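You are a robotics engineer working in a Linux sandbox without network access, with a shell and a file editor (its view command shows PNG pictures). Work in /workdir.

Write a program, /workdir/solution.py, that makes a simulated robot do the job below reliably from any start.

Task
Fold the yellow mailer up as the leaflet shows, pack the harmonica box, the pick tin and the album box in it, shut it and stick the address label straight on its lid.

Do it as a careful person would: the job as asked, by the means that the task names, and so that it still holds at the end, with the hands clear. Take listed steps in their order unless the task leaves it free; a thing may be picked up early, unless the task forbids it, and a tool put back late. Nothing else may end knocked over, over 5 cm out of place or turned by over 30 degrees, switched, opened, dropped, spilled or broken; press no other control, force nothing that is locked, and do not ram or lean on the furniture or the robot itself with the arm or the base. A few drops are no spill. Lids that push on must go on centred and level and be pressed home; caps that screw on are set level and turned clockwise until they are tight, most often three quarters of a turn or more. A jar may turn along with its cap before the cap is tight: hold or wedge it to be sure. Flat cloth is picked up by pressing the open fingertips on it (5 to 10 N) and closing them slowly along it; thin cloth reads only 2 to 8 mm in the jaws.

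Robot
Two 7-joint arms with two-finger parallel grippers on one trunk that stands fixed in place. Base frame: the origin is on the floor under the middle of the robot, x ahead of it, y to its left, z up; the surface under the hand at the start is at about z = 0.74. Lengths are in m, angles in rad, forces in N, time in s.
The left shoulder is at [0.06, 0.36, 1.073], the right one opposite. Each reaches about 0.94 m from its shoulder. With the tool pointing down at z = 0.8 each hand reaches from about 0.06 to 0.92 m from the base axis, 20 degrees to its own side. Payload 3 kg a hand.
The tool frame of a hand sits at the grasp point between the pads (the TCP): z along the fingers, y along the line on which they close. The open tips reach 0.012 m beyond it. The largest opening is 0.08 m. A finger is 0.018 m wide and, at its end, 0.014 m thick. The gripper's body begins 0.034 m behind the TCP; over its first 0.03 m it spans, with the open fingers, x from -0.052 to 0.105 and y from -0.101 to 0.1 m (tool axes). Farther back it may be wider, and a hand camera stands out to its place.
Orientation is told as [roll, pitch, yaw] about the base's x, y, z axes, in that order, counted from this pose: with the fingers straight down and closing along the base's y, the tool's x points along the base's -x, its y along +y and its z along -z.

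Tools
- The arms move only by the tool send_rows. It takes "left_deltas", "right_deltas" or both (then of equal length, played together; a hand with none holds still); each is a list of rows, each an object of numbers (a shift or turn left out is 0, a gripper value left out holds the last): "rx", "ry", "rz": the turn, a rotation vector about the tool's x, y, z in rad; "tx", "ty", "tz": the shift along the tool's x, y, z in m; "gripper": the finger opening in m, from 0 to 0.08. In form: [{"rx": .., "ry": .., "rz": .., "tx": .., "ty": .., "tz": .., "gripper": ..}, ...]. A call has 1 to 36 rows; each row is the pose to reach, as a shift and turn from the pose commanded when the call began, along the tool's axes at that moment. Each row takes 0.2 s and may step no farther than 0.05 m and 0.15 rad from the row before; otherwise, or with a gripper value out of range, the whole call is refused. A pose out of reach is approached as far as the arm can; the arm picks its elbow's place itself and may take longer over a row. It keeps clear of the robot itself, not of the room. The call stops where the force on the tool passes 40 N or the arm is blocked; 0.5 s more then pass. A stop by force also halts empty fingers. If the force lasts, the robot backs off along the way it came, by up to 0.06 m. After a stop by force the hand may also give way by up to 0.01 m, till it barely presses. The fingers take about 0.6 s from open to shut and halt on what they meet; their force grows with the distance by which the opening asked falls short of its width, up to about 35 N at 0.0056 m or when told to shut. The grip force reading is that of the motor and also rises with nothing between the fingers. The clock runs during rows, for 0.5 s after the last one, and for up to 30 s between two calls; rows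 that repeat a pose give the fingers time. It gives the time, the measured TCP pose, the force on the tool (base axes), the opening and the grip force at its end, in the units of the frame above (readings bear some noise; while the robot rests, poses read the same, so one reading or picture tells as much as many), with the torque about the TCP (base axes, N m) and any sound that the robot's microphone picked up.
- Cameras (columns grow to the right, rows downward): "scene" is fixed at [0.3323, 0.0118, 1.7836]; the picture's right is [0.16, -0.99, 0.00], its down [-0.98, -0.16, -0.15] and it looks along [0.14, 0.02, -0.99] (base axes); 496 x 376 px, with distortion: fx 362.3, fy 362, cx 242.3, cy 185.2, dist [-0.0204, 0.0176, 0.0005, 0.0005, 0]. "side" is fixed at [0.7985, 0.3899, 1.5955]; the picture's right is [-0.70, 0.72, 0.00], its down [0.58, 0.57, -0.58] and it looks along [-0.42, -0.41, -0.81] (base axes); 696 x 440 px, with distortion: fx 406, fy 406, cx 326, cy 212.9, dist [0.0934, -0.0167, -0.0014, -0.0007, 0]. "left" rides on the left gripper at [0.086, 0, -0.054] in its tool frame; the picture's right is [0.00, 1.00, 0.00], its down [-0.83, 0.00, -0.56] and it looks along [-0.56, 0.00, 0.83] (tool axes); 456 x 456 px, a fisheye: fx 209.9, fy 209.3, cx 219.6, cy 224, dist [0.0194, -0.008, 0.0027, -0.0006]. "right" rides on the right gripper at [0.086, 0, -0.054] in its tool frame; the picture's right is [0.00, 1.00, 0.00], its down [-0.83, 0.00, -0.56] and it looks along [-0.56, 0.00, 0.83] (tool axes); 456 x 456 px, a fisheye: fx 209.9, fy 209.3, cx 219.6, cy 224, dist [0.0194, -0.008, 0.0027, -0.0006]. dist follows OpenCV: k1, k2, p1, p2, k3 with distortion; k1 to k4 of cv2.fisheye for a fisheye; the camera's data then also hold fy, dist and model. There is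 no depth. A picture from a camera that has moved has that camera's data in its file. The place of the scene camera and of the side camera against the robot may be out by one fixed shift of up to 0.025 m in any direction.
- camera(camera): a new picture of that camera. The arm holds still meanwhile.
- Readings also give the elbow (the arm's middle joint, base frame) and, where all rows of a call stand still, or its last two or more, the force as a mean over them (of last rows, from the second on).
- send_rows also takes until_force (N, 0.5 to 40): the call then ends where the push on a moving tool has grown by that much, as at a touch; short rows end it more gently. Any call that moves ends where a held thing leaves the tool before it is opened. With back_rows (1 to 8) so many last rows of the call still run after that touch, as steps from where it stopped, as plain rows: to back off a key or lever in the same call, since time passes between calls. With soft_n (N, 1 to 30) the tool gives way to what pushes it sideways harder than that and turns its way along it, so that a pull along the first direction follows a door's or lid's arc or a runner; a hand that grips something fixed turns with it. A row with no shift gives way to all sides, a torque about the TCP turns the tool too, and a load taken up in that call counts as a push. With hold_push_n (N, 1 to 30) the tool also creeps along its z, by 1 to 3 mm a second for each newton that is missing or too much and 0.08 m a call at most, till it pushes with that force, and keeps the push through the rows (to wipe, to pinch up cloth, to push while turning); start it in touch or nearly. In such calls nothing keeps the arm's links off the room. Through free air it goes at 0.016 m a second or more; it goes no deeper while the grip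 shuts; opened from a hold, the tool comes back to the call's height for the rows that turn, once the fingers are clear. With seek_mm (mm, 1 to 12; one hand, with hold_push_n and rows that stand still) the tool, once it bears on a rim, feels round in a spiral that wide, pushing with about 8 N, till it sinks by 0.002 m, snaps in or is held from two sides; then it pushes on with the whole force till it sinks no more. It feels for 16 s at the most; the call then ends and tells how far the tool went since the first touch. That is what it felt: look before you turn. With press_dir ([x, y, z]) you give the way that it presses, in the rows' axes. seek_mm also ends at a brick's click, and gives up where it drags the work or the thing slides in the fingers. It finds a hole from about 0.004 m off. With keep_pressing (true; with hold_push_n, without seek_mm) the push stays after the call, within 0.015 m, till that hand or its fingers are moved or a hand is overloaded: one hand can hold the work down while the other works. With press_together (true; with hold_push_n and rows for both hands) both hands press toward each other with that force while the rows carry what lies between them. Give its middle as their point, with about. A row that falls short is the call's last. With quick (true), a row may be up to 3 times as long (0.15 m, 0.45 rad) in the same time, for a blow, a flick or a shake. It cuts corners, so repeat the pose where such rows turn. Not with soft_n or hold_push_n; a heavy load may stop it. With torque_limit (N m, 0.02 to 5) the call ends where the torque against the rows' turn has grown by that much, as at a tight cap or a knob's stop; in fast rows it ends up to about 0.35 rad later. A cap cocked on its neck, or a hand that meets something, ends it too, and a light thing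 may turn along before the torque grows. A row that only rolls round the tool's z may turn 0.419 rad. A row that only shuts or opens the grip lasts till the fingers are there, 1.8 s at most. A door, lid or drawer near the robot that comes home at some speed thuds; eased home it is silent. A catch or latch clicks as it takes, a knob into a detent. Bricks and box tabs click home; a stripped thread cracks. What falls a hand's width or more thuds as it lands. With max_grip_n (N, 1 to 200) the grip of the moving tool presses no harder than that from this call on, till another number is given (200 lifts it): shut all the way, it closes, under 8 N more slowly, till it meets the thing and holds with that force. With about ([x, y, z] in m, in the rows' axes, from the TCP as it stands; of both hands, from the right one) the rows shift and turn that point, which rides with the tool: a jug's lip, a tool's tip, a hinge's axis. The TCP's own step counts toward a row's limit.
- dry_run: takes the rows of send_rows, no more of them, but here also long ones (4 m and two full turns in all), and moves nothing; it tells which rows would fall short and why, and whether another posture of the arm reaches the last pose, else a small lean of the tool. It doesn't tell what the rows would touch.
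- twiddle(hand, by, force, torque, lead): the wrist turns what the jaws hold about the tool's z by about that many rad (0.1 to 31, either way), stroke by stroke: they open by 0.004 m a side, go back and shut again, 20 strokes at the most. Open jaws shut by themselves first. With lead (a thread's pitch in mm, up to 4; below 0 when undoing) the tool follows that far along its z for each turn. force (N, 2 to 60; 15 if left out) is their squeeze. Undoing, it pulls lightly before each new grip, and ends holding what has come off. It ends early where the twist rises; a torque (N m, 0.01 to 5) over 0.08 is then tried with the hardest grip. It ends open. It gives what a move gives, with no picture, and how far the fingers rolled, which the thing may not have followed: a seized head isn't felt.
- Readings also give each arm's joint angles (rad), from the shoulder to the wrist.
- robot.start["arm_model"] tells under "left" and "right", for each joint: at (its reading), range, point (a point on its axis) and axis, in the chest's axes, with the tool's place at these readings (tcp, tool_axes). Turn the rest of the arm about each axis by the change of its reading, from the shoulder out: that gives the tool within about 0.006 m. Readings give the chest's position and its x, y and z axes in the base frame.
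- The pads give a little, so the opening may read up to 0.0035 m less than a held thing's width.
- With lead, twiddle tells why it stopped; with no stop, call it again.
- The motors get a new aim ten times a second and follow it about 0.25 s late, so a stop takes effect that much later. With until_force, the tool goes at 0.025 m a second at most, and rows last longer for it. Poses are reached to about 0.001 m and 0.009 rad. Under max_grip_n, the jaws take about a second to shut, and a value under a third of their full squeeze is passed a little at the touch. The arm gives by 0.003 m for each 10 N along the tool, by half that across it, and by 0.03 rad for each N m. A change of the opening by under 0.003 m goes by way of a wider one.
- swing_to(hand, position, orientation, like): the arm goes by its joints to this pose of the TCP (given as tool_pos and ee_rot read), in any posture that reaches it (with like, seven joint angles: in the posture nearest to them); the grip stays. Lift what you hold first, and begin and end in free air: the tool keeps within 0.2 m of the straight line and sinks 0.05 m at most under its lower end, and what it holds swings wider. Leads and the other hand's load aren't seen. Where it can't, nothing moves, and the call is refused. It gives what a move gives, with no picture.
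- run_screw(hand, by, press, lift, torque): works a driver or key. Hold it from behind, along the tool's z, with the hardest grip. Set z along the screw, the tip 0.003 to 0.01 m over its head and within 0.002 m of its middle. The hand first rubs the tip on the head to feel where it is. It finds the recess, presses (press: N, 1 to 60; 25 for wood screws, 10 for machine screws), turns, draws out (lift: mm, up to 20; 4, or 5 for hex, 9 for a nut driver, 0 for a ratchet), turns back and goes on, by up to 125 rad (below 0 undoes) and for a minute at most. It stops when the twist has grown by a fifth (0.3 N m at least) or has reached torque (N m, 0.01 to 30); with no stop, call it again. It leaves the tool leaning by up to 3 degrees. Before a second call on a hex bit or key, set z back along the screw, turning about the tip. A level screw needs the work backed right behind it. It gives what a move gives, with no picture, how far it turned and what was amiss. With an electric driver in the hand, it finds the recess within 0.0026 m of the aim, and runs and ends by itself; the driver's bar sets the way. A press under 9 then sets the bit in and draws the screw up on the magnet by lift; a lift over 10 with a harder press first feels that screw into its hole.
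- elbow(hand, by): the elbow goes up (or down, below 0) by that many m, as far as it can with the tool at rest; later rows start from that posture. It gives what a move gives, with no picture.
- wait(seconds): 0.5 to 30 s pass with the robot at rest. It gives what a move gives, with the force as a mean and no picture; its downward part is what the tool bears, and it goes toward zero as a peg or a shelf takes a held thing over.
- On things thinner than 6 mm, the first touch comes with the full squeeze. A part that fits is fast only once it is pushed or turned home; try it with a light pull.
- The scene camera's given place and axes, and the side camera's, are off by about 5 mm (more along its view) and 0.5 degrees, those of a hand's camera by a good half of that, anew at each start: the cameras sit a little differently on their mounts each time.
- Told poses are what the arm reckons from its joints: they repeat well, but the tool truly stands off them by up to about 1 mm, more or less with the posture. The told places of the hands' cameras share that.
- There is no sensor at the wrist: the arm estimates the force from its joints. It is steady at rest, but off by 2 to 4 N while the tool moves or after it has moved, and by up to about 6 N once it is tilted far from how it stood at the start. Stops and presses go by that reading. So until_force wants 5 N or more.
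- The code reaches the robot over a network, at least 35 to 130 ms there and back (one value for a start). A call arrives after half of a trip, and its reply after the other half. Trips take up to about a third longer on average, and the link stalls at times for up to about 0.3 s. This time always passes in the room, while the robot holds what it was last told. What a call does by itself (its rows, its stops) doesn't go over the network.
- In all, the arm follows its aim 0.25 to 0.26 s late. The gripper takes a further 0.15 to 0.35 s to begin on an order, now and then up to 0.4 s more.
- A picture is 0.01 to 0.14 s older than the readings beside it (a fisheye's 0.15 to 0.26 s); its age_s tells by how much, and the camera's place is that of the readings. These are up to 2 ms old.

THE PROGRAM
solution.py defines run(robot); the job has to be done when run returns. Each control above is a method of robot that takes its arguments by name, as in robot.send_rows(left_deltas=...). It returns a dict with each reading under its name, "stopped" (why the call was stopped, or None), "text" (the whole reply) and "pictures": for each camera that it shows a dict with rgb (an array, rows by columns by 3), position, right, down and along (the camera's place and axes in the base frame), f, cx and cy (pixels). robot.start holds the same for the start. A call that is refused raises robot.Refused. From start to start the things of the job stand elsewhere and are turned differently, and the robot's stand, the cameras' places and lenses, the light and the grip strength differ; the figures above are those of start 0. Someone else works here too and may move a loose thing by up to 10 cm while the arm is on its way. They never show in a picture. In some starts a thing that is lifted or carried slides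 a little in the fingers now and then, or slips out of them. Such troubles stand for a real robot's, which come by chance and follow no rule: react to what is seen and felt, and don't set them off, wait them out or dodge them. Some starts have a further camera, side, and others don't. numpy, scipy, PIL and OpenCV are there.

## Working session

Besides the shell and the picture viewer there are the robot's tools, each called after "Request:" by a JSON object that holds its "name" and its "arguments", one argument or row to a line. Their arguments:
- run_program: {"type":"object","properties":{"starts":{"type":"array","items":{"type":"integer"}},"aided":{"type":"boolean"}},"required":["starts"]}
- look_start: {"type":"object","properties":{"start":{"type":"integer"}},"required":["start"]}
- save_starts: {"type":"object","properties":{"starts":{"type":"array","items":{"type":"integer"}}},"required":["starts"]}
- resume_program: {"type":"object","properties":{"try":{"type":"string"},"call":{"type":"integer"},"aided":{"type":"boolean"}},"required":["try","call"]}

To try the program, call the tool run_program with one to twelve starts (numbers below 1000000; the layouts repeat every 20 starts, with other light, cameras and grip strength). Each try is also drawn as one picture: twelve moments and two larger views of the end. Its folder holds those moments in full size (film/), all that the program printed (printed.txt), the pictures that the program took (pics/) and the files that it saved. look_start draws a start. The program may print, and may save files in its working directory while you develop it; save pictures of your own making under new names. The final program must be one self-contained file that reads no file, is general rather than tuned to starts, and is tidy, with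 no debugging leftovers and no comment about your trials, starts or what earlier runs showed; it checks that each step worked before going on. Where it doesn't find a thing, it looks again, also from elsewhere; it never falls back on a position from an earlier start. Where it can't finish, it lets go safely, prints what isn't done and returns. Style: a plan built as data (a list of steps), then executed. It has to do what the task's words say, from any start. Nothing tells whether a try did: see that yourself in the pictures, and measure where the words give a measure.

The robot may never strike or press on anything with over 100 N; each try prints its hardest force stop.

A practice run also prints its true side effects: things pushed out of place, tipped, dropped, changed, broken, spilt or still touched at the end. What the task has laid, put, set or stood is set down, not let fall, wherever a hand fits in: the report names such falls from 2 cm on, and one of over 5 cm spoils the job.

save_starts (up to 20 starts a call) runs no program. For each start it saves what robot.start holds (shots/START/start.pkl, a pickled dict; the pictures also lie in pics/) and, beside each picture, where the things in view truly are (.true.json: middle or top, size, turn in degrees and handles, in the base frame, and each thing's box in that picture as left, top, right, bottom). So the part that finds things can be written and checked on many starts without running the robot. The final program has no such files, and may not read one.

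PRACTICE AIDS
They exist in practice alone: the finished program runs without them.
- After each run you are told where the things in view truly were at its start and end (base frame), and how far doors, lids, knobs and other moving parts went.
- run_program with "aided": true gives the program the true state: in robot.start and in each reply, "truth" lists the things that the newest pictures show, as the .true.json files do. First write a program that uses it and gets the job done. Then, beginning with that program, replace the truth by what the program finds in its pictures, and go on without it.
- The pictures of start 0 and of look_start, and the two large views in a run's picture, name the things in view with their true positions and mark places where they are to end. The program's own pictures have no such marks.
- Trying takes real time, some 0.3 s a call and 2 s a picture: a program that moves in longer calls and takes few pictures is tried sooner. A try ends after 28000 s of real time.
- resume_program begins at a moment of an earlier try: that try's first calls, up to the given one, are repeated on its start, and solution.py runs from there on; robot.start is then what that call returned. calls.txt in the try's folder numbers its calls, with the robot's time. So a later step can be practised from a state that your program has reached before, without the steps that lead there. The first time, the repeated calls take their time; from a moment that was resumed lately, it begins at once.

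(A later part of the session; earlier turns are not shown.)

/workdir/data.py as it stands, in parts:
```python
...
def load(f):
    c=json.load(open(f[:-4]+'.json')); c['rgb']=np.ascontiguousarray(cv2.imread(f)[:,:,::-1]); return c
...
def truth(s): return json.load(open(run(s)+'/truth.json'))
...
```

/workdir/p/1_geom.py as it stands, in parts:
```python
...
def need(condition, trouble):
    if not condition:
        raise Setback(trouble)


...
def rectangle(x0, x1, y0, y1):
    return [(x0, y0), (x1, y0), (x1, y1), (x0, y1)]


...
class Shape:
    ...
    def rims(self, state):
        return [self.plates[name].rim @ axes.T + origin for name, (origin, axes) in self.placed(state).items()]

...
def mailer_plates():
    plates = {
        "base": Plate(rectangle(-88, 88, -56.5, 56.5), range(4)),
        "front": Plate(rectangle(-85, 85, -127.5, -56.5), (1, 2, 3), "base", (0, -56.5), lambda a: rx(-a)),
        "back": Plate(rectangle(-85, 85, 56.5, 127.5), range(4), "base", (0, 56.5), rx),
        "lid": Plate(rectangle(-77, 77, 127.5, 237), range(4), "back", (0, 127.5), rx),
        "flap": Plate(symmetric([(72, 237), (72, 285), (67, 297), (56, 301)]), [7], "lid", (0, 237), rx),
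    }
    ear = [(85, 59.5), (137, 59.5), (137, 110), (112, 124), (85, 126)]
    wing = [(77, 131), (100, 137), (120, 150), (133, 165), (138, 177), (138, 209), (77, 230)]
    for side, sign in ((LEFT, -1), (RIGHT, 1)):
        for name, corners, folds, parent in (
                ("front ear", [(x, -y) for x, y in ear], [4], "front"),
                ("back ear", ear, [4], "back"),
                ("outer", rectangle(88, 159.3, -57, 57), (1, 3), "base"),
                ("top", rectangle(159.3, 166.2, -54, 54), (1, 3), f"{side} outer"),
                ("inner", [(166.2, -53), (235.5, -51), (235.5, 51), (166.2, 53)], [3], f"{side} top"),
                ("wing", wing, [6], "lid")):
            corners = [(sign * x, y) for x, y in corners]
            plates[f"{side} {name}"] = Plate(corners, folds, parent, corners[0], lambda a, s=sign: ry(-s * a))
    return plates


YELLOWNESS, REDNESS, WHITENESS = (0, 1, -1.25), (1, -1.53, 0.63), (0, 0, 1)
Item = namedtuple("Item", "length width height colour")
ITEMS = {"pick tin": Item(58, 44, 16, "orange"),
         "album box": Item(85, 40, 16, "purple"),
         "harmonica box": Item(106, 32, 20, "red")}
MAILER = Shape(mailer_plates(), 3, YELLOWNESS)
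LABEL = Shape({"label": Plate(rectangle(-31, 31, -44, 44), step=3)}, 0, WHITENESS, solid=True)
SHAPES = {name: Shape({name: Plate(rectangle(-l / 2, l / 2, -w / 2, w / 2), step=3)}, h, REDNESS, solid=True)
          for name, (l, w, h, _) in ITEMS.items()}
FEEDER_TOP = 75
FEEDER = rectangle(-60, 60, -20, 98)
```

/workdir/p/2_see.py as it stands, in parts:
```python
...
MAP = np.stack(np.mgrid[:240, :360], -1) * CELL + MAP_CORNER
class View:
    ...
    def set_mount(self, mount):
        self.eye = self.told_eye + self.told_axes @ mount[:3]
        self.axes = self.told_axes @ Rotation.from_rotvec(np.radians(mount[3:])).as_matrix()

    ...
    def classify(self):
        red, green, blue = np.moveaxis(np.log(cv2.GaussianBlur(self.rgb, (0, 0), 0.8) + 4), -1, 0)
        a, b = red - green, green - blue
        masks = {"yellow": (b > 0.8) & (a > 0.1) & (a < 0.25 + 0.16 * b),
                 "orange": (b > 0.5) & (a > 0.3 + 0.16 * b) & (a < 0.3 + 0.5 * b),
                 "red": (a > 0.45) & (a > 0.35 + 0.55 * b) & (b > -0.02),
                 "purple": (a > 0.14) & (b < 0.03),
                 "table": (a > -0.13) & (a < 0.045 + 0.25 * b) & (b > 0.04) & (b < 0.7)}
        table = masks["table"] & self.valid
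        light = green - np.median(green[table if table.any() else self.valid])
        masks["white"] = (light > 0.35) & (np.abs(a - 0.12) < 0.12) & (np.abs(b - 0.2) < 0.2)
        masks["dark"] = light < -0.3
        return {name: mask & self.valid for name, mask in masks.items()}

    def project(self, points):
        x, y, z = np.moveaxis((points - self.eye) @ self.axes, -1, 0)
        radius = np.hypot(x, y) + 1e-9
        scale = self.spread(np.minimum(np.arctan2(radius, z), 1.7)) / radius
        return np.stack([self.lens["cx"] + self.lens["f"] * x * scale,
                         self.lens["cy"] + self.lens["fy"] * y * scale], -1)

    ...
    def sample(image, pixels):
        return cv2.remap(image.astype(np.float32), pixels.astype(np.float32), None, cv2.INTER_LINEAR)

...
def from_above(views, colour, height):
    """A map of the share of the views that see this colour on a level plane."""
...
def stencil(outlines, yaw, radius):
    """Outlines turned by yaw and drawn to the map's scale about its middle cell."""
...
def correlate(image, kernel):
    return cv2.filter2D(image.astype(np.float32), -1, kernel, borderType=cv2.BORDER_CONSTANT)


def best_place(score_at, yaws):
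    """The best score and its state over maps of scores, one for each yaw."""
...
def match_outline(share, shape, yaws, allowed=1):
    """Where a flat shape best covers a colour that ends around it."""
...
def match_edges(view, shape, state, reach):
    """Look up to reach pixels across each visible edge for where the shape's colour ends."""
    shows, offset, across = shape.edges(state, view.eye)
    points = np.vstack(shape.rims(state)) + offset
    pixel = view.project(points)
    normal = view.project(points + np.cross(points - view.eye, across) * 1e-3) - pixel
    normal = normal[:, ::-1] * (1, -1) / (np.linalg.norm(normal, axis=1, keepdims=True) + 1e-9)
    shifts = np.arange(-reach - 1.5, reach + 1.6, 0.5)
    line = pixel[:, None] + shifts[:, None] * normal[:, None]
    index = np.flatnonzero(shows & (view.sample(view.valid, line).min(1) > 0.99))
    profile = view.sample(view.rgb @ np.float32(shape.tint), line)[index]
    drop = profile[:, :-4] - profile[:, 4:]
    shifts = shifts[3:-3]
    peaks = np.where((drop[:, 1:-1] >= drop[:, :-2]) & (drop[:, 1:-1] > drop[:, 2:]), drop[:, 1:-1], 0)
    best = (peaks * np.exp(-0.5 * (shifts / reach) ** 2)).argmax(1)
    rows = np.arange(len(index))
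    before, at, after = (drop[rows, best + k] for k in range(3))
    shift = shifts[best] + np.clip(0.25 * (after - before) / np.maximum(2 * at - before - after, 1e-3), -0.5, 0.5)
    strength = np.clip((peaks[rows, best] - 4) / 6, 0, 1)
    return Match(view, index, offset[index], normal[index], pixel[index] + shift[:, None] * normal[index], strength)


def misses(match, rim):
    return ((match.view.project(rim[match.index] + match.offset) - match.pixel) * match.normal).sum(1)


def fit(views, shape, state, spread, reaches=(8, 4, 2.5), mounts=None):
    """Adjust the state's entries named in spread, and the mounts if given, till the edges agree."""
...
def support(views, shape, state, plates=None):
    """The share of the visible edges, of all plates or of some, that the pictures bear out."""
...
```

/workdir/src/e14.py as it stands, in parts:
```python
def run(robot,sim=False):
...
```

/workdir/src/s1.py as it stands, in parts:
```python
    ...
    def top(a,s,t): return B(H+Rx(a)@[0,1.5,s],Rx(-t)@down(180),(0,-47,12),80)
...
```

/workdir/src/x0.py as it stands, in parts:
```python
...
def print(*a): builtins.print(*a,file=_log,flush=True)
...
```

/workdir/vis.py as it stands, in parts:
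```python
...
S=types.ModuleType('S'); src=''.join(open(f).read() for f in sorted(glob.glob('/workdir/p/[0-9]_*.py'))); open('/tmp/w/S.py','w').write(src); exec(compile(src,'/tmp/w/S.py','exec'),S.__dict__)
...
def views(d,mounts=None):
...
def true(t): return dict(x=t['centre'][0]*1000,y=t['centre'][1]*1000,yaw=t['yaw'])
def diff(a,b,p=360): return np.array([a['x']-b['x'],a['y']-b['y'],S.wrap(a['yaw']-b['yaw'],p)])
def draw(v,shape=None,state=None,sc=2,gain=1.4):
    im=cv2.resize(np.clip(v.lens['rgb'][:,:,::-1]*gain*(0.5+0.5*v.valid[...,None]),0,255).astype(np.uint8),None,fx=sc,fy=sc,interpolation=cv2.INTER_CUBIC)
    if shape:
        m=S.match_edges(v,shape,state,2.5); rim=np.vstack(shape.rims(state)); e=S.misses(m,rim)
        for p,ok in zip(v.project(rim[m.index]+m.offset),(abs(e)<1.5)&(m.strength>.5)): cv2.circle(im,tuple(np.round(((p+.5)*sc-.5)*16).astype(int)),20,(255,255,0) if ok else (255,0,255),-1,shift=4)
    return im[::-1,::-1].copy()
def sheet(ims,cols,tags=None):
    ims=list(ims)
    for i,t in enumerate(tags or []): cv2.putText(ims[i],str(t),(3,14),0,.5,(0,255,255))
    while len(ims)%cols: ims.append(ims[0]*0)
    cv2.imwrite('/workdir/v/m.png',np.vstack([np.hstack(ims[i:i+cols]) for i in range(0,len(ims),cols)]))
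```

View /workdir/v/m.png

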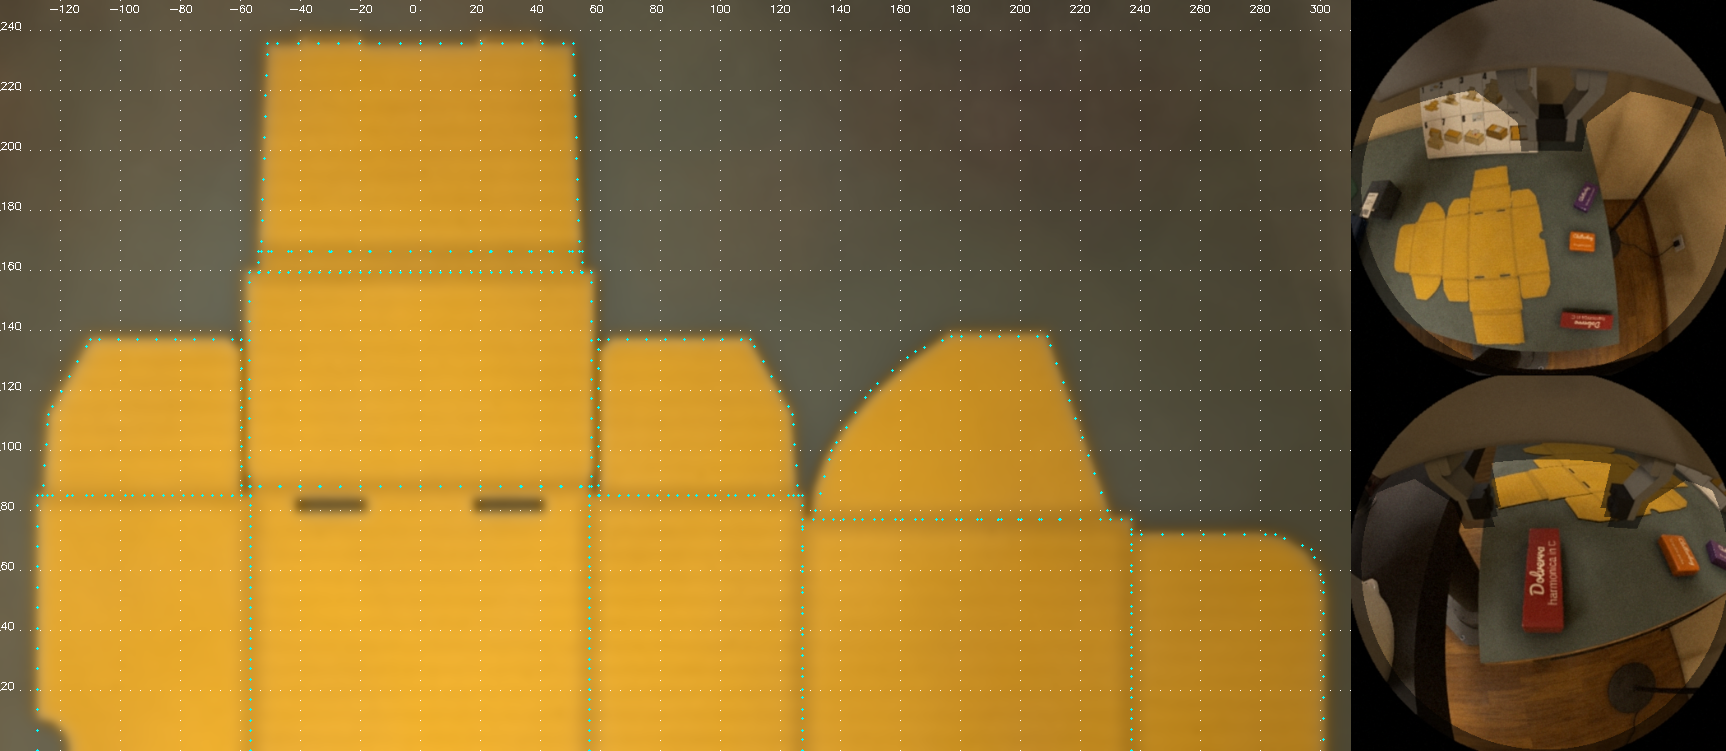

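```bash
cd /workdir && python3 - <<'E'
s=open('p/1_geom.py').read()
s=s.replace("wing = [(77, 131), (100, 137), (120, 150), (133, 165), (138, 177), (138, 209), (77, 230)]","wing = [(77, 130), (95, 134), (110, 143), (125, 157), (138.5, 176), (138.5, 209), (77, 230)]")
s=s.replace("ear = [(85, 59.5), (137, 59.5), (137, 110), (112, 124), (85, 126)]","ear = [(85, 60), (137, 60), (137, 110.5), (112, 124), (85, 126)]")
s=s.replace("rectangle(88, 159.3, -57, 57)","rectangle(88, 159.3, -58, 58)").replace("[(166.2, -53), (235.5, -51), (235.5, 51), (166.2, 53)]","[(166.2, -54), (236, -52), (236, 52), (166.2, 54)]").replace("(72, 285), (67, 297), (56, 301)","(72, 287), (66, 297.5), (55, 301.5)")
open('p/1_geom.py','w').write(s)
E
cat >> p/2_see.py <<'E'

def find_table(views):
    """A map of the table top: the hull of the largest patch of its colour."""
    patches = cv2.morphologyEx(np.uint8(from_above(views, "table", 0) - from_above(views, "dark", 0) > 0.4),
                               cv2.MORPH_OPEN, np.ones((5, 5)))
    joined = patches | cv2.dilate(np.uint8(from_above(views, "yellow", 0) > 0.5), np.ones((5, 5)))
    _, labels, stats, _ = cv2.connectedComponentsWithStats(joined)
    need(len(stats) > 1, "the table is not in sight")
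    cells = np.argwhere((labels == 1 + stats[1:, cv2.CC_STAT_AREA].argmax()) & (patches > 0))
    return cv2.fillConvexPoly(np.zeros_like(patches), cv2.convexHull(np.int32(cells[:, ::-1])), 1)


def find_item(views, name, table):
    """An item's state where it lies on the table, or None."""
    share = from_above(views, ITEMS[name].colour, ITEMS[name].height - 4)
    share = cv2.morphologyEx(share, cv2.MORPH_CLOSE, np.ones((5, 5))) * cv2.dilate(table, np.ones((3, 3)))
    score, state = match_outline(share, SHAPES[name], range(0, 180, 10), cv2.erode(table, np.ones((5, 5))))
    if score < 0.2:
        return None
    state = fit(views, SHAPES[name], state, {"x": 10, "y": 10, "yaw": 10}, (6, 4, 2.5))
    return state if support(views, SHAPES[name], state) > 0.45 else None


def find_label(views, table):
    """The label's state on its feeder, or None: a white patch that juts out from a dark top."""
    white, dark = (from_above(views, colour, FEEDER_TOP) for colour in ("white", "dark"))

    def score_at(yaw):
        label = stencil([LABEL.plates["label"].corners], yaw, 120)
        feeder = stencil([FEEDER], yaw, 120) * (1 - label)
        return np.minimum(correlate(white, label / label.sum()), correlate(dark - white, feeder / feeder.sum())) * table
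    score, state = best_place(score_at, range(-180, 180, 8))
    if score < 0.2:
        return None
    state = fit(views, LABEL, {**state, "z": FEEDER_TOP}, {"x": 10, "y": 10, "yaw": 10}, (6, 4, 2.5))
    return state if support(views, LABEL, state) > 0.45 else None

E
cat > /tmp/w/v3.py <<'E'
import sys,time,pickle; sys.path.insert(0,'/workdir')
from vis import *
cal={}; ims=[]; maps={}
for s in range(20):
    V=views(data.run(s)); T=data.truth(s)
    sc,st=S.match_outline(S.from_above(V[:2],'yellow',3),S.MAILER,range(0,360,6))
    M={h:np.zeros(6) for h in S.HANDS}; st=S.fit(V[:6],S.MAILER,S.fit(V[:2],S.MAILER,st,dict(x=20,y=20,yaw=10)),dict(x=20,y=20,yaw=10),(8,4,2.5,2.5),M); cal[s]=(M,st)
    for v in V: v.set_mount(M[v.hand])
    tb=S.find_table(V[:6]); o=[]
    for W in (V[:1],V[6:7]):
        l=S.find_label(W,tb); o+=[l and diff(l,true(T['address label'])).round(1),l and '%.2f'%S.support(W,S.LABEL,l)]
    for n,k in (('harmonica box',7),('pick tin',8),('album box',9)):
        for W in (V[:6],V[k:k+1]):
            l=S.find_item(W,n,tb); o+=[l and diff(l,true(T[n]),180).round().astype(int),l and '%.1f'%S.support(W,S.SHAPES[n],l)]
    print(s,*o)
    P=np.dstack([S.MAP,S.MAP[...,0]*0]); A=0;N=0
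    for v in V[:6]: p=v.project(P); w=v.sample(v.valid,p)[...,None]/np.linalg.norm(P-v.eye,axis=2,keepdims=True)**8*1e20; A=A+v.sample(v.rgb,p)*w; N=N+w
    im=np.clip(A/(N+1e-9)*1.6,0,255).astype(np.uint8)[:,:,::-1].copy(); im[tb>cv2.erode(tb,np.ones((3,3)))]=255,255,0; im[15::25,5::25]=255; im[:,180]=200; ims.append(im[::-1,::-1].copy())
pickle.dump(cal,open('/tmp/w/cal.pkl','wb')); sheet(ims,5,range(20))
E
python3 /tmp/w/v3.py
```

```text
0 [0.  0.7 0.2] 0.96 [1.1 1.4 0.2] 0.59 [ 0 -1 -1] 1.0 [1 0 0] 1.0 [ 0 -1  0] 0.7 [0 1 0] 0.7 [ 1 -2  0] 0.8 [0 0 0] 0.9
1 None None [-1.  -0.7 -0.3] 0.96 [0 0 0] 0.9 [0 0 0] 0.9 [0 0 0] 0.8 [ 0 -1  1] 0.7 [ 1 -1  1] 0.9 [1 0 1] 0.9
2 [-0.9 -0.8 -0.2] 0.96 None None [-1 -4  0] 0.9 [1 0 0] 1.0 [ 0 -1 -1] 0.7 [1 1 0] 0.7 [ 1 -2  0] 0.8 [0 1 0] 0.9
3 None None [0.7 0.8 0.1] 0.75 [-1 -1  0] 0.9 [-1 -1  0] 0.9 [ 0 -1  0] 0.7 [3 1 0] 0.7 [ 1 -1  0] 0.6 [-2  1  0] 0.8
4 [-0.5  0.9  0.1] 0.96 [-0.   1.3 -0.1] 0.76 [0 0 0] 0.8 [0 1 0] 1.0 [-1  0 -1] 0.8 [-1  2 -1] 0.7 [ 0 -1  0] 0.7 [2 5 0] 0.7
5 [  -0.1    0.6 -179.7] 0.96 [ 0.4  0.4 -0.4] 0.79 [ 0 -2  0] 0.9 [1 0 0] 0.8 [0 1 0] 0.7 [3 1 0] 0.7 [0 1 0] 0.9 [1 1 0] 1.0
6 [ 18.9  -5.6 -90.4] 0.55 [0.1 1.2 0.3] 0.86 [ 1 -1  0] 1.0 [1 0 0] 1.0 [-1 -1  0] 0.8 [0 1 0] 0.7 [ 1 -2  1] 0.8 [-2  5  0] 0.8
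7 [-0.1  0.1 -0.2] 0.96 None None [-1 -2  0] 1.0 [ 0 -1  0] 0.9 [-1 -1  0] 0.7 [ 1 -2  0] 0.7 [-1  0 -1] 0.8 [0 0 0] 0.8
8 None None [0.8 1.1 0.2] 0.93 [-2  0  0] 0.9 [-1  0  0] 1.0 [-2  0 -1] 0.8 [1 0 0] 0.7 [ 1 -1  0] 0.9 [0 0 0] 0.9
9 None None [-0.3 -0.1 -0.4] 0.96 [-2  0  0] 0.8 [-1  0  0] 1.0 [-2  0  0] 0.8 [0 1 0] 0.7 [-2 -1 -1] 0.8 [-1 -1 -1] 0.8
10 None None [-0.   1.   0.2] 0.76 [0 1 0] 1.0 [1 2 0] 1.0 [1 0 1] 0.9 [ 1  2 -1] 0.6 [1 1 0] 0.8 [-6  2 -1] 0.7
11 [ 12.5 -14.5 -93.3] 0.61 None None [-1 -2  2] 0.8 [-4  5  0] 0.9 [ 0 -2  1] 0.8 [ 2 -1  0] 0.7 [1 0 0] 0.9 [1 0 0] 1.0
12 [  9.3 -14.9 -90.6] 0.62 [-0.8 -0.7  0.3] 0.96 [ 0 -1  0] 0.9 [0 1 1] 1.0 [0 0 0] 0.7 [ 0 -1  1] 0.7 [ 1 -1  0] 0.9 [1 0 0] 0.8
13 None None None None [ 0 -1  1] 1.0 [0 1 0] 1.0 [-1 -1  1] 0.7 [ 1 -2 -1] 0.7 [ 0 -1  0] 0.9 [-1  0  0] 0.9
14 [-308.3  189.9  -99.2] 0.54 [1.2 1.3 0.2] 0.96 [0 1 0] 1.0 [1 1 0] 1.0 [1 0 0] 0.7 [2 2 0] 0.7 [0 0 0] 0.8 [-1  1  0] 0.8
15 [  -2.7    0.1 -179.4] 0.95 [-0.   1.2 -0.3] 0.96 [ 0 -1  0] 0.9 [ 0 -1  0] 1.0 [ 0 -1  1] 0.7 [ 3 -1  0] 0.7 [2 0 0] 0.7 [0 0 0] 0.8
16 None None [ 0.6  0.5 -0.4] 0.76 [ 2 -2  0] 0.8 [ 2 -1  0] 0.9 [ 2 -3  0] 0.7 [ 2 -2  0] 0.7 [ 2 -2  0] 0.7 [1 0 0] 0.8
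17 [ 0.6 -0.5 -0.6] 0.96 None None [-1  1  0] 1.0 [0 1 0] 0.9 [ 0  2 -1] 0.8 [ 0 -1 -1] 0.7 [0 0 0] 0.9 [ 0  1 -1] 0.9
18 None None [ 12.   -0.6 179.6] 0.77 [0 0 0] 0.9 [-1  0  0] 1.0 [1 0 0] 0.7 [-1 -1  0] 0.7 [ 2 -3  0] 0.8 [-2  4  0] 0.7
19 [ 0.1 -0.5  0.2] 0.96 [-0.2 -0.4  0. ] 0.96 [ 0 -1  0] 0.9 [0 1 0] 1.0 [ 0 -1  0] 0.8 [1 2 0] 0.7 [ 2 -1  0] 0.8 [ 0 -1  0] 0.8
```

View /workdir/v/m.png

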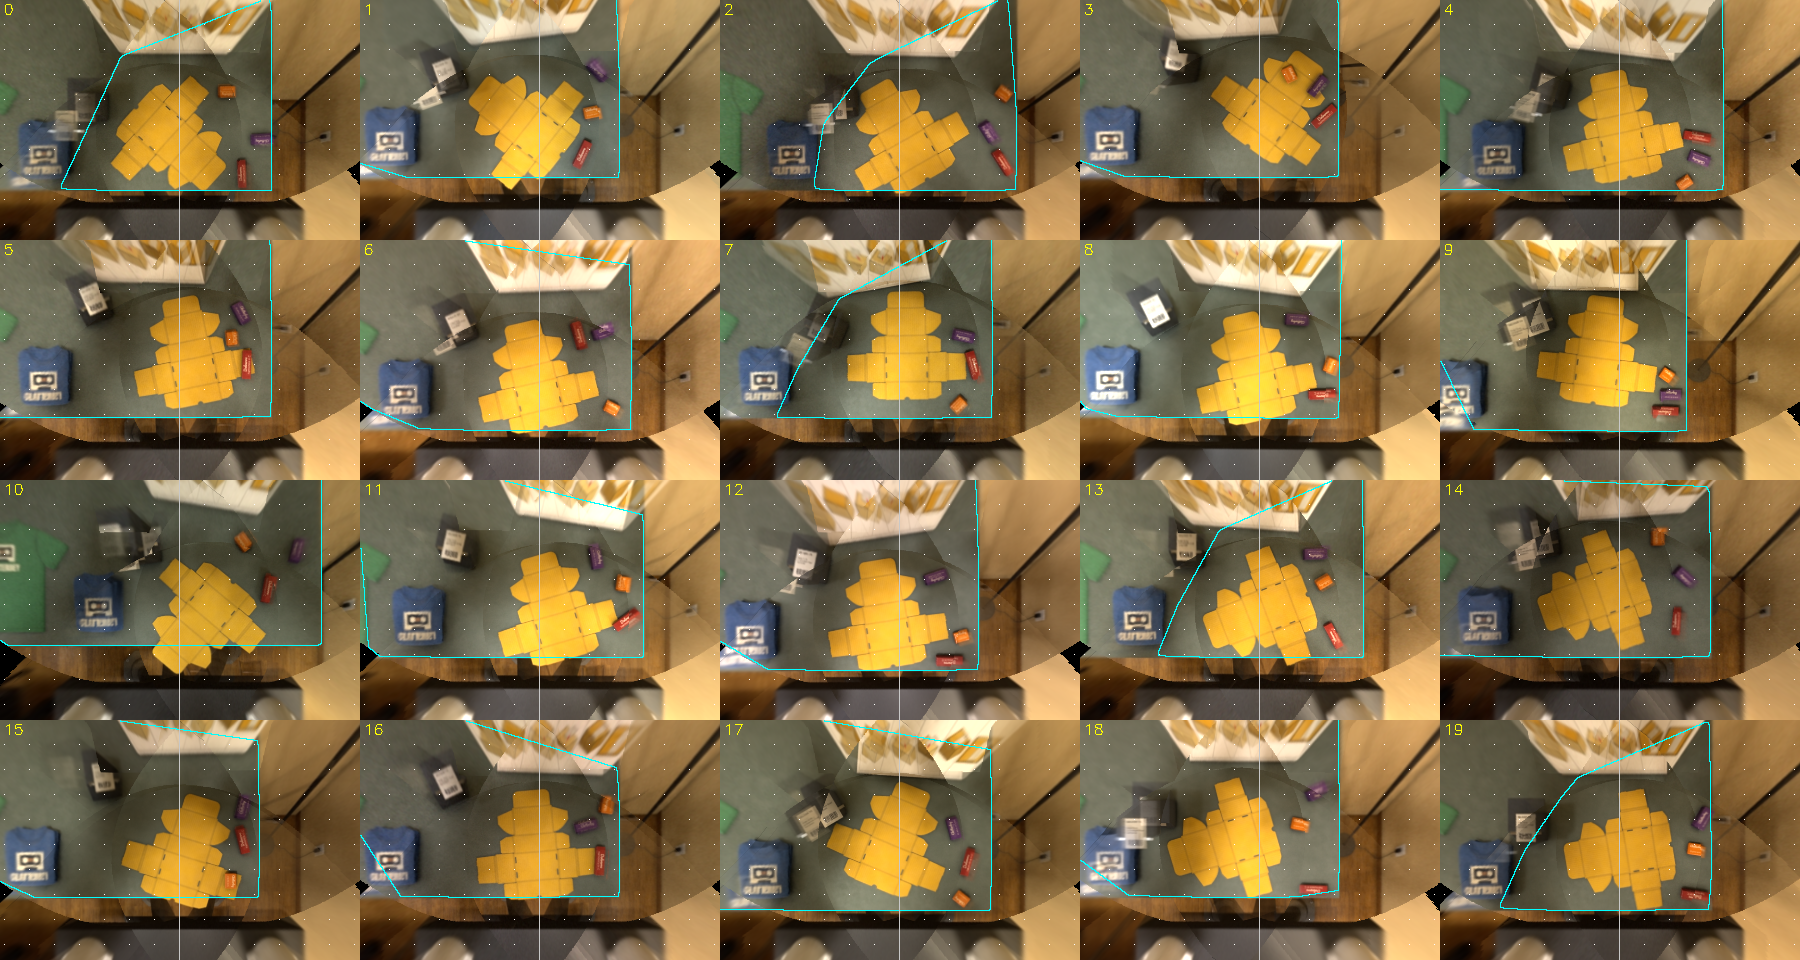

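```bash
cd /workdir && python3 - <<'E'
s=open('p/2_see.py').read()
a=s.index('        table = masks["table"] & self.valid'); b=s.index("    def project(self")
s=s[:a]+'''        table = masks["table"] & self.valid
        light = blue - np.median(blue[table if table.any() else self.valid])
        masks["table"] &= light > -0.7
        masks["white"] = np.clip(2 * light, 0, 1) * (np.abs(a - 0.12) < 0.13) * (np.abs(b - 0.25) < 0.25)
        masks["dark"] = np.clip(-2 * light, 0, 1) * (np.abs(a) < 0.2) * (b > -0.15)
        return {name: mask * self.valid for name, mask in masks.items()}

'''+s[b:]
s=s.replace('''np.uint8(from_above(views, "table", 0) - from_above(views, "dark", 0) > 0.4),
                               cv2.MORPH_OPEN, np.ones((5, 5)))''','''np.uint8(from_above(views, "table", 0) > 0.6), cv2.MORPH_OPEN, np.ones((7, 7)))''')
s=s.replace("view.rgb @ np.float32(shape.tint)","shape.tint(view.rgb)")
s=s.replace('''        return np.minimum(correlate(white, label / label.sum()), correlate(dark - white, feeder / feeder.sum())) * table''','''        return correlate(white, label / label.sum()) * correlate(dark - 2 * white, feeder / feeder.sum()) * table''').replace('''    if score < 0.2:
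        return None
    state = fit(views, LABEL''','''    print('%.2f'%score,end=' ')
    if score < 0.05:
        return None
    state = fit(views, LABEL''')
open('p/2_see.py','w').write(s)
s=open('p/1_geom.py').read()
s=s.replace('''YELLOWNESS, REDNESS, WHITENESS = (0, 1, -1.25), (1, -1.53, 0.63), (0, 0, 1)
''','''def yellowness(rgb):
    return rgb @ np.float32([0, 1, -1.25])


def redness(rgb):
    """Nil on the table and on the card, in light and shade alike, and high on the things to pack."""
    return np.minimum(rgb @ np.float32([200, -306, 126]) / (rgb.sum(-1) + 15), 32)


def whiteness(rgb):
    return 40 * np.log(rgb[..., 2] + 20)


''').replace('YELLOWNESS','yellowness').replace('REDNESS','redness').replace('WHITENESS','whiteness')
open('p/1_geom.py','w').write(s)
s=open('p/2_see.py').read()
s=s.replace("profile = view.sample(shape.tint(view.rgb), line)[index]","profile = shape.tint(view.sample(view.rgb, line)[index])").replace("image.astype(np.float32), pixels.astype(np.float32)","np.asarray(image, np.float32), np.float32(pixels)")
open('p/2_see.py','w').write(s)
s=open('/tmp/w/v3.py').read()
s=s.replace("ims.append(im[::-1,::-1].copy())","ims.append(np.hstack([im[::-1,::-1][::2,::2],draw(V[6],S.LABEL,dict(true(T['address label']),z=75),1)[110:350:2,110:350:2]]))")
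open('/tmp/w/v3.py','w').write(s)
E
python3 /tmp/w/v3.py
```

```text
0.56 0.49 0 [  -1.    -0.2 -179.5] 0.72 [ 0.8  0.1 -0.1] 0.48 [ 0 -1  0] 0.9 [1 1 0] 0.6 [ 1 -2 -1] 0.9 [0 1 0] 0.7 [ 0 -3  0] 1.0 [0 0 0] 1.0
0.49 0.41 1 None None [-1.4 -0.4 -0.2] 0.61 [-1  0  0] 0.9 [ 0 -1 -1] 0.8 [ 0 -1  0] 0.9 [0 1 1] 0.7 [0 0 1] 1.0 [1 0 0] 0.9
0.72 0.47 2 [-1.4 -0.8  0.1] 0.96 [-0.2  0.4  0.2] 0.82 [ 0 -4 -1] 1.0 [0 0 0] 0.7 [ 1 -3  0] 0.9 [1 1 0] 0.7 [-1 -3  0] 1.0 [1 1 0] 1.0
0.51 0.42 3 [-15.7  -7.4 -89.9] 0.56 [0.4 1.4 0.1] 0.48 [-1 -2  0] 0.8 [-1 -1  0] 0.7 [ 1 -1 -1] 0.8 [3 1 0] 0.8 [-1 -4 -1] 0.7 [-1  0  0] 0.6
0.73 0.47 4 [-1.6  0.4 -0.4] 0.80 [-0.5  0.3 -0.4] 0.48 [-1  1  0] 0.9 [1 0 0] 0.7 [-1  0  1] 0.8 [-1  2  0] 0.7 [0 0 0] 0.9 [1 0 0] 1.0
0.62 0.49 5 [  -1.7    0.4 -179.2] 0.91 [ 0.3 -0.1 -0.3] 0.48 [-1 -2  0] 0.8 [0 0 2] 0.5 [1 0 0] 0.9 [2 1 0] 0.8 [0 0 0] 1.0 [1 1 0] 1.0
0.65 0.49 6 [ -1.2  -0.3 179.8] 0.75 [0.1 0.4 0.1] 0.49 [0 0 1] 0.8 [ 1 -1  0] 0.6 [-2 -1  1] 0.9 [0 0 0] 0.9 [ 1 -2  0] 1.0 [-1  1  0] 0.9
0.69 0.43 7 [-0.7  0.1 -0.3] 0.96 None None [-1 -2 -1] 0.9 [ 0 -2  1] 0.5 [-3 -1  0] 0.8 [-1  0  0] 0.9 [ 0 -1  0] 1.0 [0 1 0] 0.9
0.39 0.48 8 [  -0.1   -2.3 -179.7] 0.77 [ 0.8  0.5 -0.1] 0.56 [-2  1  1] 0.8 [-2  0  0] 0.7 [-1 -2 -2] 0.9 [-1  1 -1] 0.9 [ 0 -1  0] 1.0 [0 0 1] 0.9
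0.61 0.43 9 [ -2.1  -2.  179.5] 0.95 [-0.7  0.2 -0.4] 0.73 [-3  0 -1] 0.7 [ 0 -1  0] 0.6 [-2 -1  2] 0.9 [0 1 0] 0.7 [-3 -1 -1] 0.8 [-1 -1  0] 1.0
0.52 0.47 10 None None [-0.3  1.5  0.2] 0.48 [0 1 0] 1.0 [1 2 0] 0.6 [ 1  0 -1] 0.9 [1 2 0] 0.8 [0 1 0] 1.0 [-1  1 -1] 0.8
0.46 0.48 11 None None [ 0.1 -0.5 -0.5] 0.48 [-1 -2  0] 0.8 [-2  4  0] 0.5 [ 2 -2 -1] 0.9 [ 2 -1  0] 0.8 [ 1 -1  0] 1.0 [1 0 0] 1.0
0.46 0.50 12 [ 10. -14. -90.] 0.57 [-1.2 -0.1  0.4] 0.58 [ 0 -1  0] 0.8 [1 0 1] 0.6 [ 0 -2  0] 0.9 [0 1 1] 0.7 [ 2 -1  0] 1.0 [1 1 1] 0.9
0.48 0.43 13 [  -0.3   -1.6 -179.7] 0.95 [ 0.7 -0.2  0.2] 0.74 [ 0 -1 -1] 0.9 [0 0 0] 0.6 [ 0 -2 -1] 0.9 [0 0 0] 0.7 [ 0 -2  0] 1.0 [0 1 0] 0.9
0.28 0.42 14 None None [0.9 1.7 0.3] 0.59 [-1  1 -1] 0.9 [0 0 0] 0.6 [ 1 -1  0] 0.9 [1 1 0] 0.9 [-1 -1 -1] 1.0 [0 2 0] 0.8
0.46 0.51 15 None None [ -0.3   0.6 179.6] 0.52 [ 0 -1  0] 0.9 [ 0 -2  1] 0.5 [ 0 -2  1] 0.7 [ 3 -1  0] 0.9 [ 1 -1  0] 0.9 [-1  0  0] 0.9
0.50 0.43 16 [ -1.9   0.2 179.6] 0.73 [ 0.1  1.1 -0.2] 0.47 [ 0 -4  1] 0.8 None None [ 2 -4 -1] 0.9 [ 2 -2  0] 0.9 [ 2 -2 -1] 0.9 [2 0 0] 0.9
0.58 0.51 17 [-0.6 -1.  -0.7] 0.92 [ 0.   1.  -0.5] 0.56 [-1  0  0] 0.9 [0 0 0] 0.7 [-1  1  0] 0.8 [ 0  1 -1] 0.7 [0 0 0] 1.0 [0 1 0] 1.0
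0.32 0.44 18 [ 14.5 -13.7 -94.7] 0.61 [  0.5  -1.  179.8] 0.49 [ 0 -1  0] 0.8 [ 1 -1  0] 0.5 [ 1 -2  2] 0.9 [0 0 1] 0.8 [ 2 -2  2] 1.0 [1 0 1] 0.9
0.55 0.49 19 [  -0.4   -0.8 -179.6] 0.96 [-0.5  0.   0.1] 0.67 [0 0 1] 0.9 [1 0 0] 0.5 [ 1 -1  0] 0.9 [1 1 1] 0.9 [ 1 -2 -1] 1.0 [0 0 0] 0.8
```

View /workdir/v/m.png

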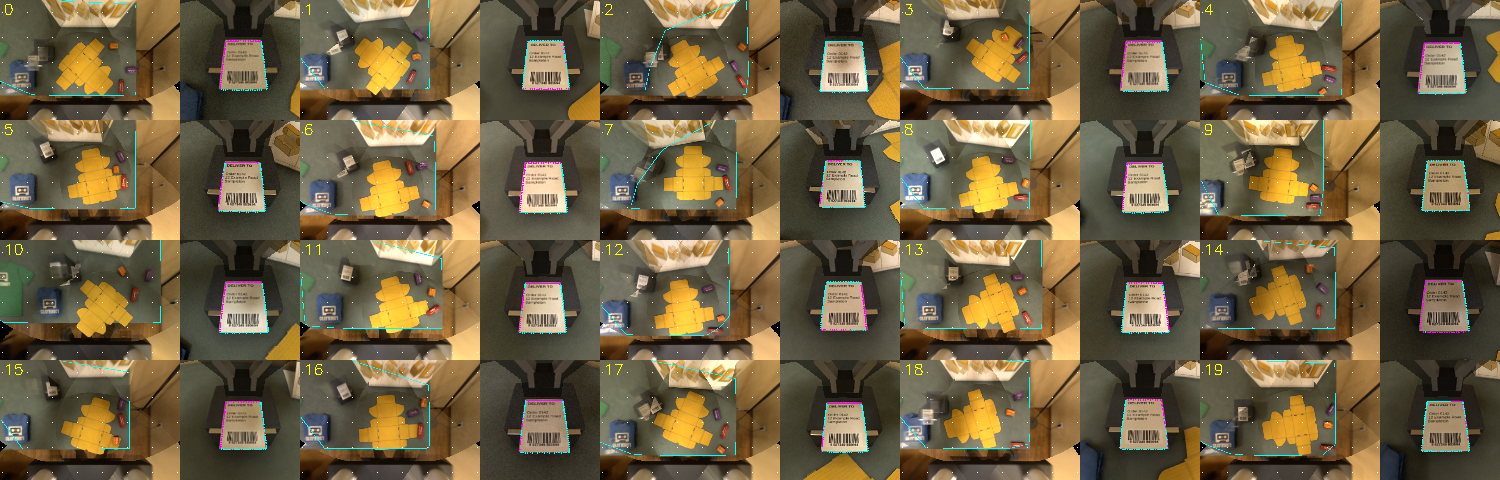

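```bash
cd /workdir && python3 - <<'E'
s=open('p/2_see.py').read()
a=s.index('def find_label')
s=s[:a]+'''def find_label(views):
    """The label's state on its dark feeder, which juts it out toward the robot, or None."""
    white, dark = (from_above(views, colour, FEEDER_TOP) for colour in ("white", "dark"))
    white = cv2.morphologyEx(white, cv2.MORPH_CLOSE, np.ones((5, 5)))
    score, state = match_outline(white, LABEL, range(-180, 0, 8), cv2.blur(dark, (33, 33)))
    if score < 0.06:
        return None
    state = fit(views, LABEL, {**state, "z": FEEDER_TOP}, {"x": 10, "y": 10, "yaw": 10}, (10, 5, 2.5))
    state['score'] = score
    return state if support(views, LABEL, state) > 0.6 else None

'''
s=s.replace("np.clip(2 * light, 0, 1)","np.clip(3 * light - 0.3, 0, 1)")
open('p/2_see.py','w').write(s)
s=open('p/1_geom.py').read()
s=s.replace("return 40 * np.log(rgb[..., 2] + 20)","return rgb[..., 2]").replace("np.minimum(rgb @ np.float32([200, -306, 126]) / (rgb.sum(-1) + 15), 32)","rgb @ np.float32([200, -306, 126]) / (rgb.sum(-1) + 15)")
open('p/1_geom.py','w').write(s)
E
cat > /tmp/w/v4.py <<'E'
import sys,time,pickle; sys.path.insert(0,'/workdir')
from vis import *
cal=pickle.load(open('/tmp/w/cal.pkl','rb')); VV=[views(data.run(s),cal[s][0]) for s in range(20)]; TT=[data.truth(s) for s in range(20)]
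def edge(v,sh,st):
    m=S.match_edges(v,sh,st,2.5); e=S.misses(m,np.vstack(sh.rims(st))); o=list(sh.plates.values())[0].outward[m.index]
    return [np.median(e[o@d>.5]) if (o@d>.5).any() else np.nan for d in ((1,0,0),(-1,0,0),(0,1,0),(0,-1,0))]
for s,(V,T) in enumerate(zip(VV,TT)):
    o=[]
    for W in (V[:1],V[:6],V[6:7]):
        l=S.find_label(W); o+=[l and '%.2f'%l['score'],l and diff(l,true(T['address label'])).round(1),l and '%.2f'%S.support(W,S.LABEL,l)]
    print(s,*o,l and np.round(edge(V[6],S.LABEL,l),1))
TB=[S.find_table(V[:6]) for V in VV]
for c in (15,60,200):
  for n,k in (('harmonica box',7),('pick tin',8),('album box',9)):
    sh=S.SHAPES[n]; sh.tint=lambda rgb:rgb@np.float32([1,-1.53,.63])*(185+c)/(rgb.sum(-1)+c); o=[]
    for W in (slice(6),slice(k,k+1)):
        L=[S.find_item(V[W],n,tb) for V,tb in zip(VV,TB)]
        E=np.array([diff(l,true(T[n]),180) for l,T in zip(L,TT) if l]); su=[S.support(V[W],sh,l) for l,V in zip(L,VV) if l]
        o+=[len(E),np.sqrt((E**2).mean(0)).round(1),abs(E).max(0).round(1),'%.2f'%min(su)]
    print(c,n[:5],*o,np.nanmean([edge(V[k],sh,l) for l,V in zip(L,VV) if l],0))
E
python3 /tmp/w/v4.py
```

```text
0 0.39 [0.  0.8 0.2] 0.96 0.22 [-0.5  0.7  0.5] 0.95 None None None None
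1 0.30 [-1.8 -0.4  0. ] 0.96 0.20 [-2.1 -0.1  0. ] 0.98 0.37 [-0.9 -0.7 -0.3] 0.96 [-0.6 -0.6 -1.1 -0.1]
2 0.39 [-0.9 -0.8 -0.2] 0.96 0.36 [-1.2 -0.5  0.4] 0.98 0.31 [0.2 0.1 0. ] 0.96 [-0.5 -0.4 -0.9 -0.3]
3 None None None 0.21 [0.7 1.  1.2] 0.97 0.37 [0.7 0.9 0.1] 0.75 [-1.3 -0.4 -1.9 -0.1]
4 0.48 [-0.4  0.8 -0.1] 0.96 0.33 [-0.8  1.5  0.3] 0.96 0.29 [-0.1  1.  -0.1] 0.76 [-0.8 -0.8 -1.8 -0.1]
5 0.23 [-0.2  0.6  0.3] 0.95 0.25 [-0.3  1.1  0.5] 0.98 0.42 [ 0.4  0.4 -0.5] 0.79 [-0.4 -1.  -1.6 -0.1]
6 0.43 [ 0.5 -0.4  0.1] 0.96 0.30 [ 0.  -0.2  0.4] 0.99 0.34 [0.1 1.3 0.4] 0.86 [-1.  -0.5 -1.5 -0.2]
7 0.40 [-0.1  0.1 -0.2] 0.96 0.24 [-0.7  0.8  0.1] 0.96 0.37 [ 0.2  0.5 -0.5] 0.96 [-0.5 -0.5 -1.3 -0.2]
8 0.20 [ 1.4 -1.3  0.2] 0.96 0.19 [ 1.3 -1.1  0.2] 0.98 0.39 [0.8 1.1 0.1] 0.93 [-0.6 -0.5 -1.2 -0.1]
9 0.36 [-0.8 -1.6 -0.4] 0.96 0.25 [-0.6 -0.9 -0. ] 0.98 0.44 [-0.3 -0.1 -0.4] 0.96 [-0.5 -0.5 -1.2 -0.2]
10 0.28 [-1.2 -0.1 -0.2] 0.95 0.30 [-1.   0.6  0.4] 0.99 0.30 [0.  0.9 0.2] 0.77 [-0.7 -0.7 -1.6 -0.2]
11 0.27 [0.9 0.2 0.1] 0.96 0.28 [1.1 0.7 0.4] 0.98 0.36 [ 0.6 -0.2 -0.5] 0.73 [-0.4 -1.3 -1.8 -0.2]
12 0.25 [-1.7 -0.1  0.4] 0.96 0.15 [-1.7  0.3  0.7] 0.98 0.44 [-0.8 -0.7  0.3] 0.96 [-0.7 -0.5 -1.2 -0.2]
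13 0.30 [ 0.9 -1.4  0.1] 0.95 0.28 [ 1.6 -1.   0.6] 0.98 0.37 [ 1.  -0.6  0.2] 0.96 [-0.5 -0.5 -1.1 -0.3]
14 None None None 0.25 [0.9 0.7 0.7] 0.99 0.36 [1.2 1.3 0.2] 0.96 [-0.7 -0.5 -1.3 -0.2]
15 None None None 0.24 [-2.   0.4  0.4] 0.98 0.46 [-0.1  1.2 -0.3] 0.96 [-0.6 -0.6 -1.4 -0.1]
16 0.23 [ 0.2  0.  -0.5] 0.96 0.22 [ 0.   0.4 -0.2] 0.98 0.37 [ 0.8  0.2 -0.5] 0.75 [-0.4 -1.2 -1.7 -0.1]
17 0.53 [ 0.6 -0.5 -0.6] 0.96 0.35 [0.6 0.6 0.1] 0.97 0.33 [ 0.5  0.7 -0.6] 0.96 [-0.6 -0.6 -1.1 -0.2]
18 0.20 [ 0.6 -0.9  0.3] 0.96 0.12 [ 0.9 -0.6  0.4] 0.96 0.42 [ 0.7 -0.5 -0.3] 0.76 [-0.5 -0.8 -1.7 -0.2]
19 0.38 [ 0.1 -0.5  0.3] 0.96 0.25 [ 0.1 -0.4  0.4] 0.96 0.44 [-0.2 -0.4  0. ] 0.96 [-0.6 -0.5 -1.1 -0.2]
15 harmo 20 [1.  1.4 0.4] [2.6 3.1 0.9] 0.82 20 [1.1 3.  0.3] [ 3.  12.6  0.8] 0.66 [-0.02  0.11 -0.36 -0.33]
15 pick  20 [1.5 1.9 1.1] [2.8 5.  2.2] 0.65 20 [1.5 1.2 0.5] [3.1 2.3 0.8] 0.68 [ 1.48  0.35 -0.31 -0.53]
15 album 20 [1.2 1.7 1. ] [2.1 3.6 3.2] 0.68 20 [0.8 0.8 0.4] [1.7 1.9 0.9] 0.62 [ 0.35  0.21 -0.42 -0.4 ]
60 harmo 20 [1.  1.5 0.5] [2.3 3.3 1.6] 0.82 20 [1.2 3.7 0.3] [ 3.4 15.5  0.7] 0.63 [ 0.07  0.09 -0.25 -0.24]
60 pick  20 [1.4 1.8 0.8] [2.6 4.7 1.9] 0.67 20 [1.5 1.2 0.4] [3.1 2.4 0.8] 0.68 [ 1.73  0.28 -0.18 -0.2 ]
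60 album 20 [1.2 1.6 0.8] [2.1 3.3 2.6] 0.66 20 [0.9 1.2 0.4] [1.6 3.9 0.8] 0.65 [ 0.53  0.29 -0.3  -0.26]
200 harmo 20 [1.  1.5 0.5] [2.  3.5 2. ] 0.81 20 [1.2 4.1 0.3] [ 3.7 17.4  0.7] 0.63 [ 0.09  0.18 -0.11 -0.11]
200 pick  20 [1.3 1.6 0.7] [2.5 4.1 1.5] 0.68 20 [1.6 1.3 0.4] [3.1 2.4 0.8] 0.68 [2.01 0.25 0.09 0.12]
200 album 20 [1.1 1.5 0.5] [2. 3. 1.] 0.60 20 [2.  2.  0.3] [5.6 5.  0.9] 0.68 [ 0.97  0.13 -0.13 -0.09]
```

```bash
cd /workdir && sed -i 's/Plate(rectangle(-31, 31, -44, 44), step=3)/Plate(rectangle(-30.6, 30.6, -43.5, 43.5), step=3)/; s/Item(58, 44, 16/Item(57, 44, 16/' p/1_geom.py && cat > /tmp/w/v5.py <<'E'
import sys,time,pickle; sys.path.insert(0,'/workdir')
from vis import *
cal=pickle.load(open('/tmp/w/cal.pkl','rb')); ims=[]
V=views(data.run(11),cal[11][0]); n='harmonica box'; tb=S.find_table(V[:6]); l=S.find_item(V[7:8],n,tb); ims.append(draw(V[7],S.SHAPES[n],l,1))
im=ims[-1]*0; 
for k,c in (('red',(0,0,255)),('orange',(0,128,255)),('table',(0,90,0)),('purple',(255,0,200))): im[V[7].colours[k][::-1,::-1]>0]=c
ims.append(im)
V=views(data.run(0),cal[0][0]); ims.append(draw(V[6],sc=1)); ims.append(np.uint8(255*np.dstack([V[6].colours['dark'],V[6].colours['white'],V[6].colours['white']]))[::-1,::-1].copy())
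sheet(ims,4)
E
python3 /tmp/w/v5.py
```

```text
(no output)
```

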